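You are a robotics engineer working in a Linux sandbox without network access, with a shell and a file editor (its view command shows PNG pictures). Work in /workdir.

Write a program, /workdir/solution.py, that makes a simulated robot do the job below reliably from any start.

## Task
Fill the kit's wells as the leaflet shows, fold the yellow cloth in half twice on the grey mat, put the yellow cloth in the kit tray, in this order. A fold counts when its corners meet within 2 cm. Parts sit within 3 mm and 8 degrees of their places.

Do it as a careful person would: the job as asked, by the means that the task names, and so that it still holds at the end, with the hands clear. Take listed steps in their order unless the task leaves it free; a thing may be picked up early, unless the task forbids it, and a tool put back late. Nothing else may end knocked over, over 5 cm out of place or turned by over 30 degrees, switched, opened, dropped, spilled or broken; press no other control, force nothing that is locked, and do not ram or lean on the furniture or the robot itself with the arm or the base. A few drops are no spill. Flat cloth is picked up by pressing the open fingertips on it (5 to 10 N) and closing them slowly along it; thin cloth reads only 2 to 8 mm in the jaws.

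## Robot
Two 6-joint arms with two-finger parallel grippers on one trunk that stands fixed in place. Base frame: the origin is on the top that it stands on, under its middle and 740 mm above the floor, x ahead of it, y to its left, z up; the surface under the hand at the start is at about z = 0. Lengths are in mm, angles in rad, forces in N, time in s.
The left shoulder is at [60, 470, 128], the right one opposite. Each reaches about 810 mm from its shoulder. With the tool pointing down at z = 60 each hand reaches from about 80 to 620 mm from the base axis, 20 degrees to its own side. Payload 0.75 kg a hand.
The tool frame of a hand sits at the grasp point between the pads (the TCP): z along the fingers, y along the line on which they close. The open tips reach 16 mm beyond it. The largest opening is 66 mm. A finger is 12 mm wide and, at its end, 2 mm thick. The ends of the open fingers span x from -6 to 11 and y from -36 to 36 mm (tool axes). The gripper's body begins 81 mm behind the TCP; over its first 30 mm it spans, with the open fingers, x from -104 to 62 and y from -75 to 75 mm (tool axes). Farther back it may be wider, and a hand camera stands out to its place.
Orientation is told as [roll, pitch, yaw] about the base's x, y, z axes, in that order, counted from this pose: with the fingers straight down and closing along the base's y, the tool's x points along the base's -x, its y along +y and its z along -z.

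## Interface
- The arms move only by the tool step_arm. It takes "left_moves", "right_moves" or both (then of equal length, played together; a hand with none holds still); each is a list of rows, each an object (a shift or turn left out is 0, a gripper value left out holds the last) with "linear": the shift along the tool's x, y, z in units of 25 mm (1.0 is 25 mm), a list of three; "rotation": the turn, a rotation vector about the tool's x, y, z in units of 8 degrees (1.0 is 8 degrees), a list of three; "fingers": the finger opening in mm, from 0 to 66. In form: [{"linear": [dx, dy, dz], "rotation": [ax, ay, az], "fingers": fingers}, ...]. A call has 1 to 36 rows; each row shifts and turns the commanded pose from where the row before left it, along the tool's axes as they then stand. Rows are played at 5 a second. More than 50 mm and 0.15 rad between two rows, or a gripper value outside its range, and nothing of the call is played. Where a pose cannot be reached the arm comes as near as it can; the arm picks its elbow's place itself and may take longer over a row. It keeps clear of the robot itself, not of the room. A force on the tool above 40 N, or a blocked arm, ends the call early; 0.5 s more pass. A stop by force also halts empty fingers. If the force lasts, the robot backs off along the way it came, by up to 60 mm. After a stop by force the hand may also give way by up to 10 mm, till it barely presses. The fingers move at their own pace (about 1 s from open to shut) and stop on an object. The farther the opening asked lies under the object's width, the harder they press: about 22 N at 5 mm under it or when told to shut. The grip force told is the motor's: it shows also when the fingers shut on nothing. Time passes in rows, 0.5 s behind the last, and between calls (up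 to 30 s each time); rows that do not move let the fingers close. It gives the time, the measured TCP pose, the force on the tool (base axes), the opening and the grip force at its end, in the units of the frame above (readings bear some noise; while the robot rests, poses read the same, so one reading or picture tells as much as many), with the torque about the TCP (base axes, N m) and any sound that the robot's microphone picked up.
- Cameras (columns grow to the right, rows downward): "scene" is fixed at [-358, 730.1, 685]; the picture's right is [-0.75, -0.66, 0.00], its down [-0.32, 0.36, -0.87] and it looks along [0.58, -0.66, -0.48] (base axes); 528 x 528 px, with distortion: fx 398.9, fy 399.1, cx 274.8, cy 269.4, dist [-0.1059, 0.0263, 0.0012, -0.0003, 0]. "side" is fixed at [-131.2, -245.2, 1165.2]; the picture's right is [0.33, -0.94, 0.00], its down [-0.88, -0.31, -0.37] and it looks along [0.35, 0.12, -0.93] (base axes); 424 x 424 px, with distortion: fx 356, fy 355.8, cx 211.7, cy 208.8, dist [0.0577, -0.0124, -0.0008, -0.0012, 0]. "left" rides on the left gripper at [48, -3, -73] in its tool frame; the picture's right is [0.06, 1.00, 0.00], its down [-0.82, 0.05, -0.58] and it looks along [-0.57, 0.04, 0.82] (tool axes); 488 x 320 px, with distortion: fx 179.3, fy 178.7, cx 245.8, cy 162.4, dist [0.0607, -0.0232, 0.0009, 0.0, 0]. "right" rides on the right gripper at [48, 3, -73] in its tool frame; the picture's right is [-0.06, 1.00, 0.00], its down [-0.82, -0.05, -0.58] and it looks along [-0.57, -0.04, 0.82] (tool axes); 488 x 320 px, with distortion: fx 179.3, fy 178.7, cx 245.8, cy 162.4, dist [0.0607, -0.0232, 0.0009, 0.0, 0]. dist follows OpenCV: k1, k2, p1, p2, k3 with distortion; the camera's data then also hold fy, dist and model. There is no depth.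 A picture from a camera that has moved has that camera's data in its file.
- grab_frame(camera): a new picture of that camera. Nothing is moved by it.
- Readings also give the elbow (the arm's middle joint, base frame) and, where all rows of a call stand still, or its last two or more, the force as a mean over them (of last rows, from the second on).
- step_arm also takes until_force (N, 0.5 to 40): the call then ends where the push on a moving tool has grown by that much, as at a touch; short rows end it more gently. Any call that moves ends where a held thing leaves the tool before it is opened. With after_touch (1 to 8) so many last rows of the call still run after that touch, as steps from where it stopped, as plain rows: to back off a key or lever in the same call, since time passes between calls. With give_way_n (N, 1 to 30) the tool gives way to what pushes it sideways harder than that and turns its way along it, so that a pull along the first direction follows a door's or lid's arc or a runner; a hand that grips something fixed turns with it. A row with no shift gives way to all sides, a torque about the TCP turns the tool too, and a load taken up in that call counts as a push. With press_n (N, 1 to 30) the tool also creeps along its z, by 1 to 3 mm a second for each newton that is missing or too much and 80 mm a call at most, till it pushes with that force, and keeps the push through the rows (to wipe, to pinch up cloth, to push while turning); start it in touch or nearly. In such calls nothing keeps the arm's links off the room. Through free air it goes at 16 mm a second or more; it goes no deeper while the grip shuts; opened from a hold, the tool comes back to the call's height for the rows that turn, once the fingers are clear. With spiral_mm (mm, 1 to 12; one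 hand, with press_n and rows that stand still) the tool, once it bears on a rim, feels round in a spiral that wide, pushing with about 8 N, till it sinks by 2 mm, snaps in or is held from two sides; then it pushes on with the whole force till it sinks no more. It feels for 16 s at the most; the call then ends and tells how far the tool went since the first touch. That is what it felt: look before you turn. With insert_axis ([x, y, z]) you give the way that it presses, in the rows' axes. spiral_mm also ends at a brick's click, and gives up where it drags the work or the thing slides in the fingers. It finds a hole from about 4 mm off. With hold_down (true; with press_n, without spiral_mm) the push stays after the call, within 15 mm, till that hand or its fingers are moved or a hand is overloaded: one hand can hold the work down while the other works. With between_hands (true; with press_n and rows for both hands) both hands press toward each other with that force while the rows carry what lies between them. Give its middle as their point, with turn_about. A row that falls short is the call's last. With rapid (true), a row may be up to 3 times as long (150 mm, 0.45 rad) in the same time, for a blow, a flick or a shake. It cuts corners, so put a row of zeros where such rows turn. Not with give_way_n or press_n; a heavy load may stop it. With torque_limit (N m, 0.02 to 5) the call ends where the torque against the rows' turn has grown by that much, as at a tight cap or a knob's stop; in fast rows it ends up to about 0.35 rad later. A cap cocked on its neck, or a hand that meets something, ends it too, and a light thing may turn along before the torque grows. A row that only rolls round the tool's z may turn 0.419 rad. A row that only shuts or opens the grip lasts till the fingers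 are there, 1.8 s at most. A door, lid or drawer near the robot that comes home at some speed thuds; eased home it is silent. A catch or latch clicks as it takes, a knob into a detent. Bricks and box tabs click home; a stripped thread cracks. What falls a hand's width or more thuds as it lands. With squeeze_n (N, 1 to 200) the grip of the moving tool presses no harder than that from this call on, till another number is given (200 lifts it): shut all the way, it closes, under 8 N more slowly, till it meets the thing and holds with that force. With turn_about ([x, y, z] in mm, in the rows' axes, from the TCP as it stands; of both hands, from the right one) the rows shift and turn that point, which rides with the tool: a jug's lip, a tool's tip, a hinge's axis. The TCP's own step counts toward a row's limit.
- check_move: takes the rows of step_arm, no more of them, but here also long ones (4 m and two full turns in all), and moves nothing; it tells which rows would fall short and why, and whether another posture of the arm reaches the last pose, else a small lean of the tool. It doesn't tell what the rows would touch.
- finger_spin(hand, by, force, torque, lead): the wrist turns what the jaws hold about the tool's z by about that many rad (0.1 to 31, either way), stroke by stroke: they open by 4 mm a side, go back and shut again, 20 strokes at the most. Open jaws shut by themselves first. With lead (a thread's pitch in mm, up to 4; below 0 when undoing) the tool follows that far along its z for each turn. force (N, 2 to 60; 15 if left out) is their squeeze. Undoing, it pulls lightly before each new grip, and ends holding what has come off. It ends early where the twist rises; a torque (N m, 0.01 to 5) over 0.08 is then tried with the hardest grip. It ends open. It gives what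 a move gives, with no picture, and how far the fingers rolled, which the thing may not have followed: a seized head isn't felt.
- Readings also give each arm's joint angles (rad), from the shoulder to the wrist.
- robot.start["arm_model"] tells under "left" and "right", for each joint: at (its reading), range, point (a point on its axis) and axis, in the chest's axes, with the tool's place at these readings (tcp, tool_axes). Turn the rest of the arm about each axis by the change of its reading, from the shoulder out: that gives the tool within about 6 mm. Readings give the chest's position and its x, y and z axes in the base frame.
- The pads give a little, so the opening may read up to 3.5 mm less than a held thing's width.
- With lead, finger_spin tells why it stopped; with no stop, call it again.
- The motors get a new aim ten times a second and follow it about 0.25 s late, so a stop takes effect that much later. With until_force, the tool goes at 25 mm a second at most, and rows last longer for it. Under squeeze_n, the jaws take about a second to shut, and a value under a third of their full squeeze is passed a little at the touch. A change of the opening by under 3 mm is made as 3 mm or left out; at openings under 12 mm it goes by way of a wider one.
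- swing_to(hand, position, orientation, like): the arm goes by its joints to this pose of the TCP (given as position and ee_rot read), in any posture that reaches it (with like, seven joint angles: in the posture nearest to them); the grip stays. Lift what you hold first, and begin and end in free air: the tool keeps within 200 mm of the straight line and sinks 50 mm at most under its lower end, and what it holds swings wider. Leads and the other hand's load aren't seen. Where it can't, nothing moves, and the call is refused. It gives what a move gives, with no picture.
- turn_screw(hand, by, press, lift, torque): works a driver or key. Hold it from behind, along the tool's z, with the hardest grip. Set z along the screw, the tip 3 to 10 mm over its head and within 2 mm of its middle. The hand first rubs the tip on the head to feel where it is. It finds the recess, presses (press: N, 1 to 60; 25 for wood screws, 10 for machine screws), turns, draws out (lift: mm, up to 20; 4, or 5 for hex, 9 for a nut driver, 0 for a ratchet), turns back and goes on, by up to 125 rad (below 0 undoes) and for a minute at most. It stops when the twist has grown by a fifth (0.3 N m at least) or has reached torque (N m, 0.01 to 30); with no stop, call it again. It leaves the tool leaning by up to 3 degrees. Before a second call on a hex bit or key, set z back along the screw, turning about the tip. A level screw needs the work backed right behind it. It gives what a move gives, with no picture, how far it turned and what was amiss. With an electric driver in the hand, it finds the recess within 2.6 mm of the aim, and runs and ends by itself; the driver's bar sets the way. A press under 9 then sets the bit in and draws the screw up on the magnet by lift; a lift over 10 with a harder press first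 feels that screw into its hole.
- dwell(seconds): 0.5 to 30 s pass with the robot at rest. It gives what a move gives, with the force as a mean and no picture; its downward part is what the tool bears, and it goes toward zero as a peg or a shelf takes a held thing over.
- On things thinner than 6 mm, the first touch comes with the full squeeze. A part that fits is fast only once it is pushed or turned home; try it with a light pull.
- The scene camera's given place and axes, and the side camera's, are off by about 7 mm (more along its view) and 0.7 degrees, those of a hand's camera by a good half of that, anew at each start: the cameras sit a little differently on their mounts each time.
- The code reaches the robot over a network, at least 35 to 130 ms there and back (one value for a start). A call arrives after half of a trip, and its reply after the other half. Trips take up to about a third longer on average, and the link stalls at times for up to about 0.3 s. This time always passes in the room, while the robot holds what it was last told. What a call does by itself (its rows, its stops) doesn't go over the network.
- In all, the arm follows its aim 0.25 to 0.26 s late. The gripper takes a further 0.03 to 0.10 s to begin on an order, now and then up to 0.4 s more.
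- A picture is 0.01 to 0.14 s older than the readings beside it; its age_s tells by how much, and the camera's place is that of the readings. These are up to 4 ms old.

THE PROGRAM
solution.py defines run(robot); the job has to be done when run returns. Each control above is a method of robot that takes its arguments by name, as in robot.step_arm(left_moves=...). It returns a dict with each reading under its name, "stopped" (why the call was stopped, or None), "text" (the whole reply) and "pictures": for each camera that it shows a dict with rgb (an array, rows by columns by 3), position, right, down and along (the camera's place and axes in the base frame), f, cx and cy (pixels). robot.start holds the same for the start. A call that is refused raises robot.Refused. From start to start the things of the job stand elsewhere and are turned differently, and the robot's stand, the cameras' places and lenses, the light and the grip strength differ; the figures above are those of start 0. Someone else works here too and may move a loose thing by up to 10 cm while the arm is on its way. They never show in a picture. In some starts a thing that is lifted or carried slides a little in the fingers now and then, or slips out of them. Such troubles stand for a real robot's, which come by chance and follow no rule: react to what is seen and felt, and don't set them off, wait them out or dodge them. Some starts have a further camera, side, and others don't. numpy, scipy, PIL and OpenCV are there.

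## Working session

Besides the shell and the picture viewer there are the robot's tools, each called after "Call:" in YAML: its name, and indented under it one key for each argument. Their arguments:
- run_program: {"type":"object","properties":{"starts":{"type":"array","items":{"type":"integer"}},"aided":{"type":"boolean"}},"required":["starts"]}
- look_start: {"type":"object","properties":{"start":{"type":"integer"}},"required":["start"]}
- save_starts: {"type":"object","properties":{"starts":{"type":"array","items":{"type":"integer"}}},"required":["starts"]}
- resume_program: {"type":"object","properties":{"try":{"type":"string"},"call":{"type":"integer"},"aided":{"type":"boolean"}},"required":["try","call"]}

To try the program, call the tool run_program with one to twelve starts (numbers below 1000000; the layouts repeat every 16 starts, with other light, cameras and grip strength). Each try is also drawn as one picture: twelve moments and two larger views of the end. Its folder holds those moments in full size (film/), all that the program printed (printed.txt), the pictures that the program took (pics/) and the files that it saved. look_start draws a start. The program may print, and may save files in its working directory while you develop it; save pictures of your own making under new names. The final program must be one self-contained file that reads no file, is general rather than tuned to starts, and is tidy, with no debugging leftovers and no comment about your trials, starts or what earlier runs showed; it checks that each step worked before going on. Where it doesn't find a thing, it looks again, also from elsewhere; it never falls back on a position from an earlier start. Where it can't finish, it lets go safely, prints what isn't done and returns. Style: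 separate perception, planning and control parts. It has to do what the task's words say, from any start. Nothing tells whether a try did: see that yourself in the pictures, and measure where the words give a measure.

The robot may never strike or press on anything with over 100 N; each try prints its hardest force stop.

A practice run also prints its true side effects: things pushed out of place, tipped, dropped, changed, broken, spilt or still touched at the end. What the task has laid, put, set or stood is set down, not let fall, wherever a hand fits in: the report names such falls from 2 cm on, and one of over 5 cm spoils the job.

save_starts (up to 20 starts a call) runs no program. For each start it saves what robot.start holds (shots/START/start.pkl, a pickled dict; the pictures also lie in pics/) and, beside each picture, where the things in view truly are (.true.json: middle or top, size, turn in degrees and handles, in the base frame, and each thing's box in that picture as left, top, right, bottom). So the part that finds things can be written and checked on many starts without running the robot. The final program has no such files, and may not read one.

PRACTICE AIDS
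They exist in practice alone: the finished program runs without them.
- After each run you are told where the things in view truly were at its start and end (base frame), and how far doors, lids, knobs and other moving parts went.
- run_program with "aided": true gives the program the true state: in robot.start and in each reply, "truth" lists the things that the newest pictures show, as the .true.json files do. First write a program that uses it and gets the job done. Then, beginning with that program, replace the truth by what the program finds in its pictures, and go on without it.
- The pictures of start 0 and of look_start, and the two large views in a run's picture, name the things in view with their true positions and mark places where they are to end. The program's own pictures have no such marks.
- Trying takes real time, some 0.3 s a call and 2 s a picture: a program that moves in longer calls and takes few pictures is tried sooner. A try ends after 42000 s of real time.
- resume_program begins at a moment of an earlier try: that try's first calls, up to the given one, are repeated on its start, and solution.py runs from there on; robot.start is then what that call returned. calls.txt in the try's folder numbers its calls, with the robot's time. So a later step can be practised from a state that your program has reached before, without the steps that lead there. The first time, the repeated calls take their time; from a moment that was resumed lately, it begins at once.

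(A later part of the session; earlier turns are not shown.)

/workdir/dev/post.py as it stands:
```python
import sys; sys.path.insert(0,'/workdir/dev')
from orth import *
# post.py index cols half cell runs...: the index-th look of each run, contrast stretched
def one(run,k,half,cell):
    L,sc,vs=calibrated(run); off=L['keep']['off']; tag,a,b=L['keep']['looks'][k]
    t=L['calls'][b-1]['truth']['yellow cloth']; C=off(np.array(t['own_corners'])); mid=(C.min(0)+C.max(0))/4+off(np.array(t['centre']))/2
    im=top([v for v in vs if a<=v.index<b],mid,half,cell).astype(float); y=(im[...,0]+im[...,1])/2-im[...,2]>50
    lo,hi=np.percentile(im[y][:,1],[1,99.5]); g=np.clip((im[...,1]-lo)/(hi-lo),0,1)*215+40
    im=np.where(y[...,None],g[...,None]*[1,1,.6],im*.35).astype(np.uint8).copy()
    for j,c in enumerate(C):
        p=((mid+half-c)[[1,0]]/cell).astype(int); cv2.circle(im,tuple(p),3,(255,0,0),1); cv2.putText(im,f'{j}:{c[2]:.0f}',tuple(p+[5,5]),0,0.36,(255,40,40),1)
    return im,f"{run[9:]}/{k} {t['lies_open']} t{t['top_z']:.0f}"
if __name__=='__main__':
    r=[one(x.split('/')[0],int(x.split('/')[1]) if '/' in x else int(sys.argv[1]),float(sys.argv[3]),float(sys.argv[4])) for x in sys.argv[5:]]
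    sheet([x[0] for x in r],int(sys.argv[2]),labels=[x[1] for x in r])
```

View /tmp/a.png

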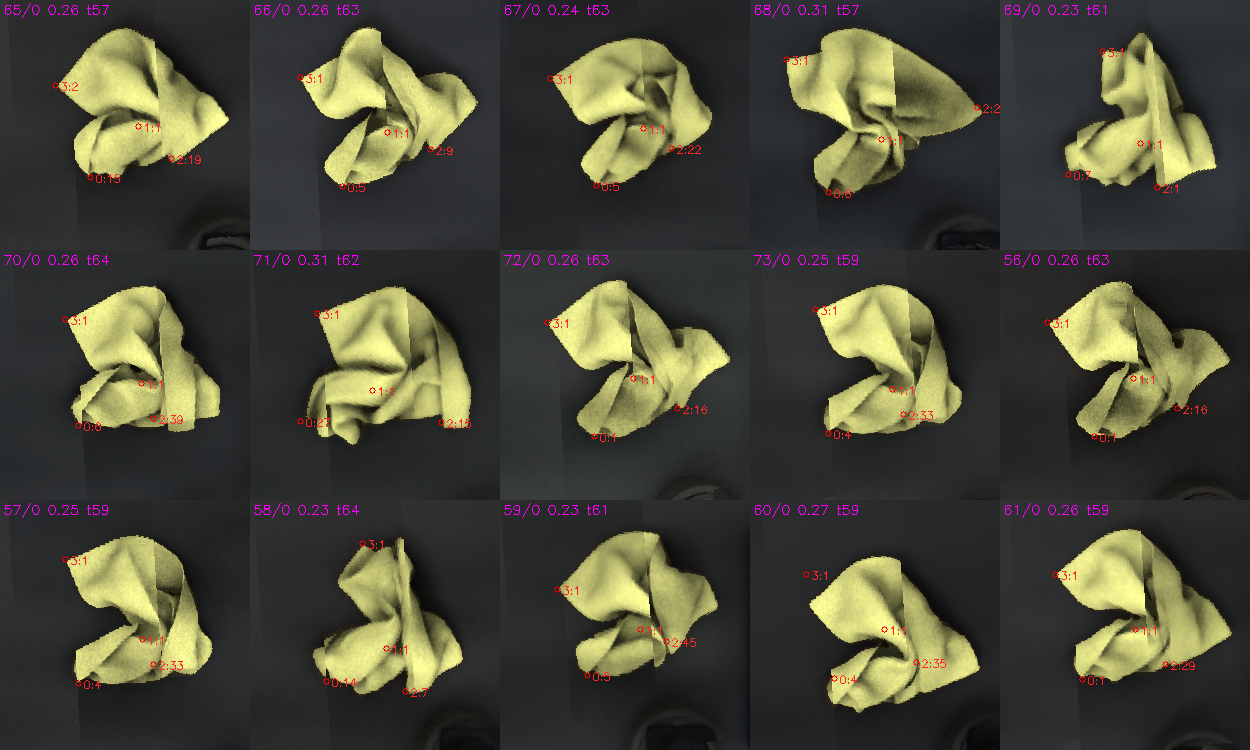

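View /tmp/s.png

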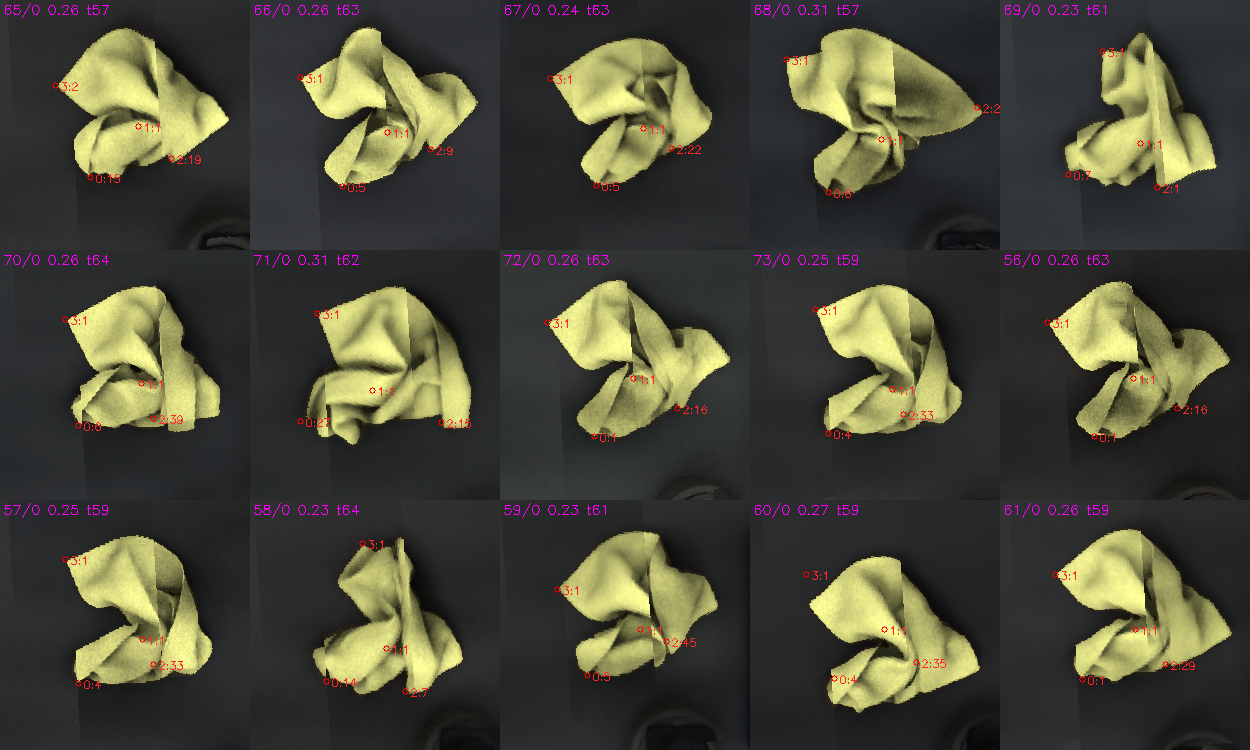

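```bash
cd /workdir && ls runs/024*/log.pkl | tr '\n' ' '; python3 dev/post.py 1 5 215 1.7 025_start{56..64} $(ls runs/024*/log.pkl | cut -d/ -f2 | head -11); cat > dev/story.py <<'E'
import sys,re,glob
for f in sorted(x for a in sys.argv[1:] for x in glob.glob(f'/workdir/runs/{a}*/log.txt')):
    out=[]
    for l in open(f):
        l=l.strip(); m=re.match(r'\[(\d+) (\d+)s\] (.*)',l)
        if not m:
            if 'Error' in l: out.append(l[:120])
            continue
        t,b=m.group(2),m.group(3)
        if b.startswith('LOOK'):
            m=re.search(r'\] ([\d.]+) ([\d.]+) \| seen (\d+) (\[.*?\]) (\d+) (\d+)',b)
            out.append(f'>{m.group(1)}'+(f' {m.group(4).replace(" ","")}k{m.group(5)}s{m.group(6)}' if int(m.group(3))>85 else '')+';')
        elif b.startswith('RESULT'): out.append('\n   '+t+' '+b.replace(', ',',')+'\n  ')
        elif b.startswith('SPREAD'): out.append(('SPREAD' if b.split()[1]=='1' else 'SHAKE')+'('+','.join(re.findall(r'c\d@\d+',b))+')')
        elif re.match('DRAG|SLIDE|UNROLL|HANG|MISS|HINDER|FLAT|time|PARTS|SHAKE|PULL|again',b): out.append(b.split()[0]+''.join(re.findall(r' c\d@\d+',b)))
    print(f.split('/')[3][9:]+':',' '.join(out))
E
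python3 dev/story.py 025 024 | grep -v RESULT | cut -c1-420
```

```text
runs/024_start45/log.pkl runs/024_start46/log.pkl runs/024_start48/log.pkl runs/024_start49/log.pkl runs/024_start50/log.pkl runs/024_start51/log.pkl runs/024_start52/log.pkl runs/024_start54/log.pkl runs/024_start55/log.pkl Traceback (most recent call last):
  File "/workdir/dev/story.py", line 12, in <module>
    out.append(f'>{m.group(1)}'+(f' {m.group(4).replace(" ","")}k{m.group(5)}s{m.group(6)}' if int(m.group(3))>85 else '')+';')
                   ^^^^^^^
AttributeError: 'NoneType' object has no attribute 'group'
```

View /tmp/s.png

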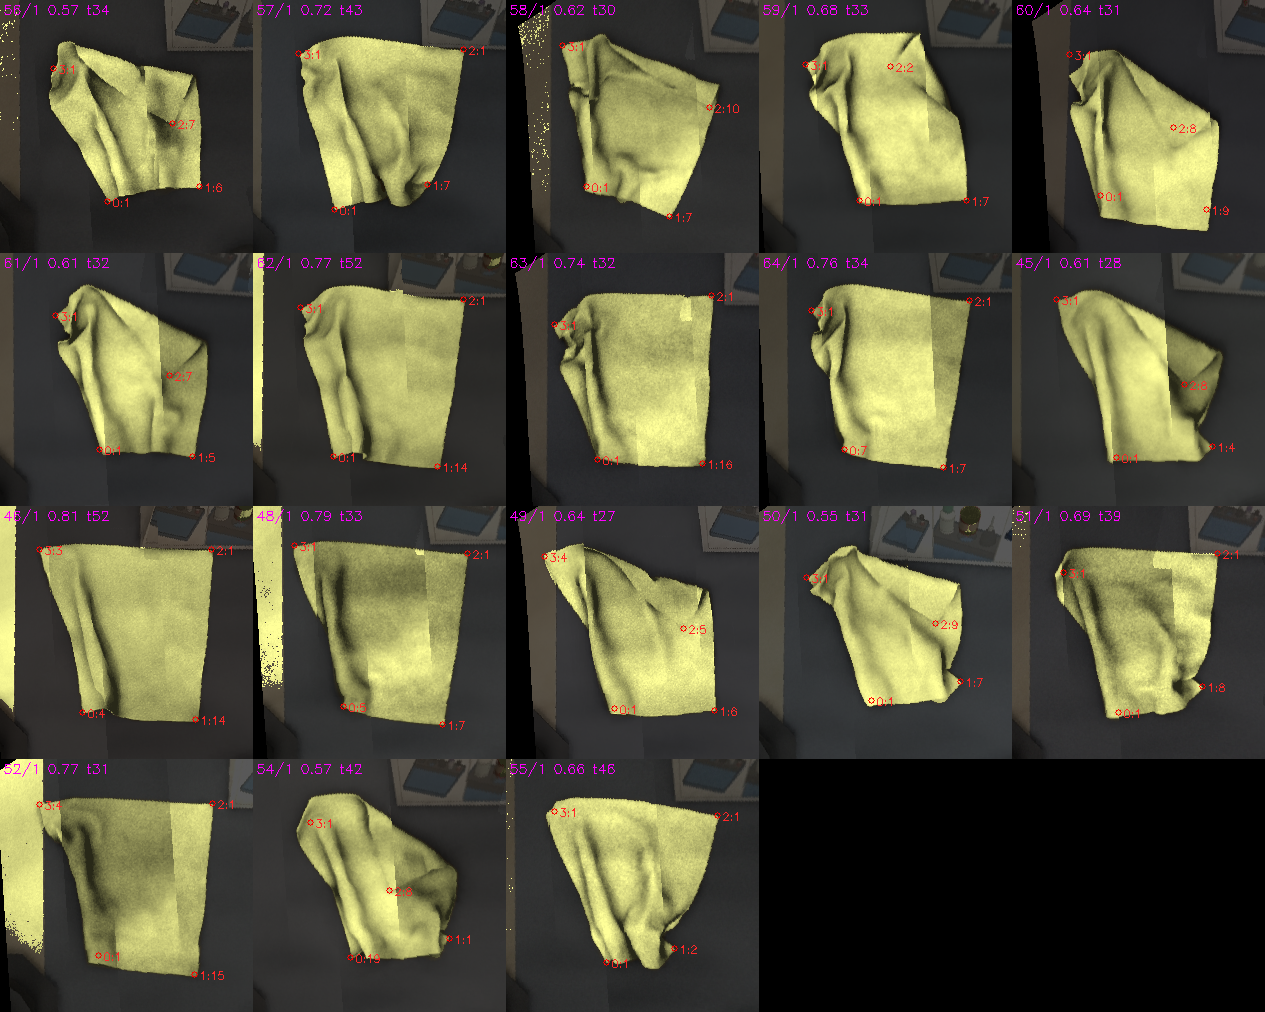

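```bash
cd /workdir && grep -n "def drag_stops" -A8 runs/024_start45/prog_used.py; grep -A7 UNROLL runs/032_start65/log.txt | sed 's/array//g; s/, /,/g' | cut -c1-190 | head -8; grep -B1 UNROLL runs/032_start65/log.txt | head -1 | cut -c1-200; python3 dev/post.py 0 4 175 1.1 032_start65/{3,4,5} 032_start67/{3,4} 032_start73/{3,4,5} 032_start68/{2,3,4} 032_start65/7
```

```text
1323:def drag_stops(pinch, goal):
1324-    """Stops that draw the cloth over the table by one corner."""
1325-    back = unit(pinch.point - goal)
1326-    inner = heading(bearing(back) + np.clip(wrap(bearing(pinch.inner) - bearing(back)), -30 * DEG, 30 * DEG))
1327-    return [pinch, Stop(pinch.point - 15 * back + 30 * Z, pinch.inner, 15 * DEG), Stop((pinch.point + goal) / 2 + 30 * Z, inner, 15 * DEG),
1328-            Stop(goal + 25 * back + 25 * Z, inner, 15 * DEG), Stop(goal + P_.height * Z, inner, 15 * DEG)]
1329-
1330-
1331-def drag_options(outline, scene, square):
[211 338s] UNROLL [-59.8  20.5   0. ]
[213 342s] bare 3157 0
[216 346s] touch left [ 0.3 -0.6  2.5] [ 0.9 -0.6 14.6]
[218 349s] slid [(([ 74. ,180.9,  2.7]),([ 4.1,-5.1, 5.5]))]
[227 359s] LOOK open 4 [[296,328,1],[308,35,1],[52,35,6],[61,331,1]] [235,256,293,296,381,385] 0.91 16.0 | seen 86 [268,293,267,287] 1 7 MB 336
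[227 359s] SLIDE left [52.  33.2  0. ] [ 78.  -25.2   0. ] c2@2 m0.77
[229 361s] bare 1087 0
[232 366s] touch left [-0.  -1.3  2. ] [-0.1 -0.7  8.1]
[211 338s] LOOK open 4 [[345, 314, 1], [343, 21, 1], [108, 17, 6], [110, 312, 1]] [235, 235, 293, 295, 373, 380] 0.91 9.0 | seen 87 [268, 296, 263, 291] 2 4 MB 334
```

View /tmp/s.png

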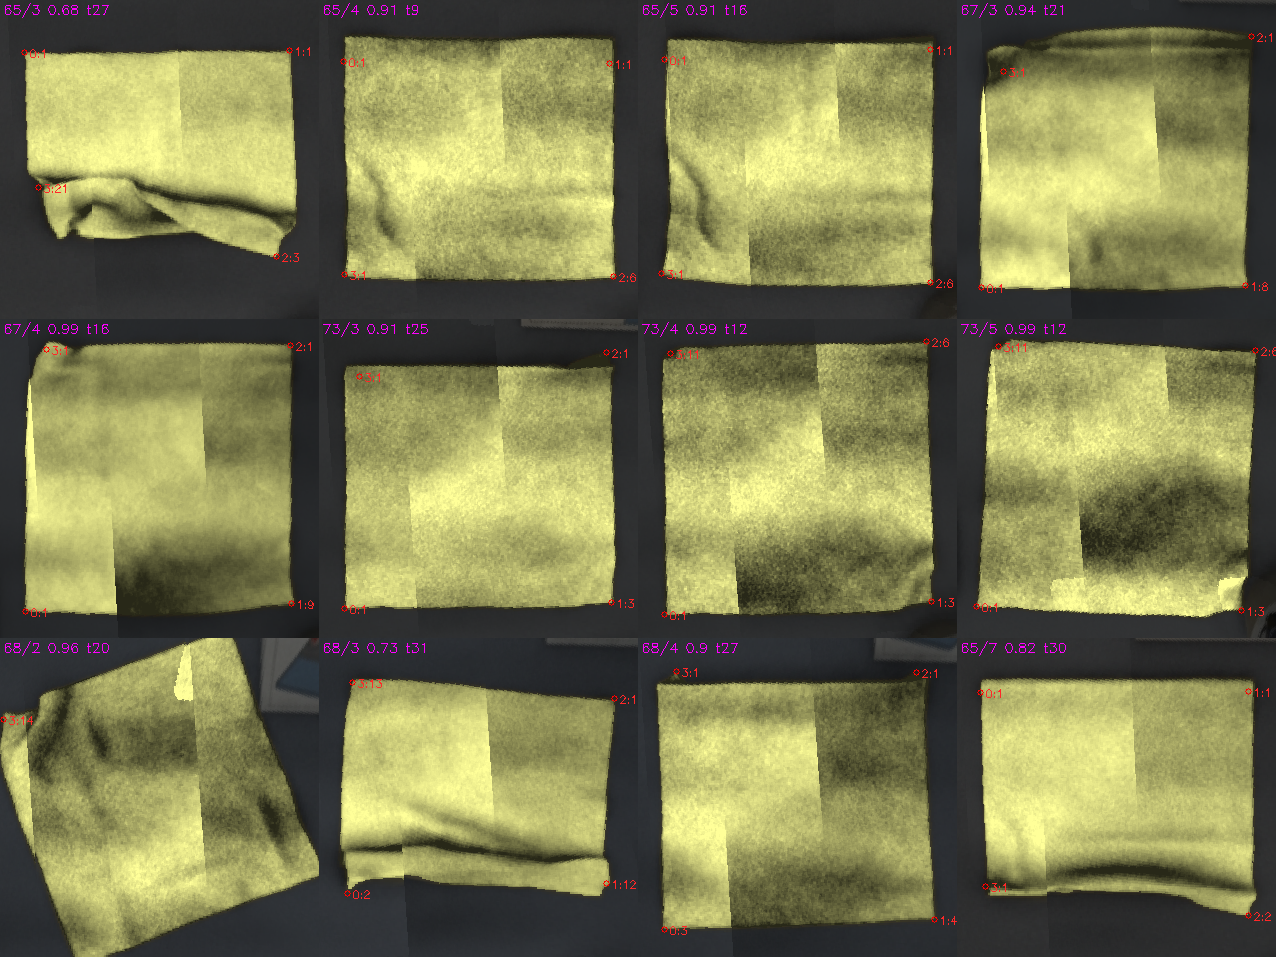

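```bash
cd /workdir && ls && wc -l src/*.py
```

```text
dev
exps
old
pics
runs
shots
solution.py
src
start0
   246 src/10_geometry.py
    55 src/20_parts.py
   221 src/30_views.py
   185 src/35_scene.py
   119 src/40_find_parts.py
   146 src/45_find_cloth.py
   225 src/50_paths.py
   389 src/55_cloth_plans.py
   246 src/60_control.py
    35 src/80_job.py
   125 src/82_kit.py
   176 src/84_cloth.py
  2168 total
```

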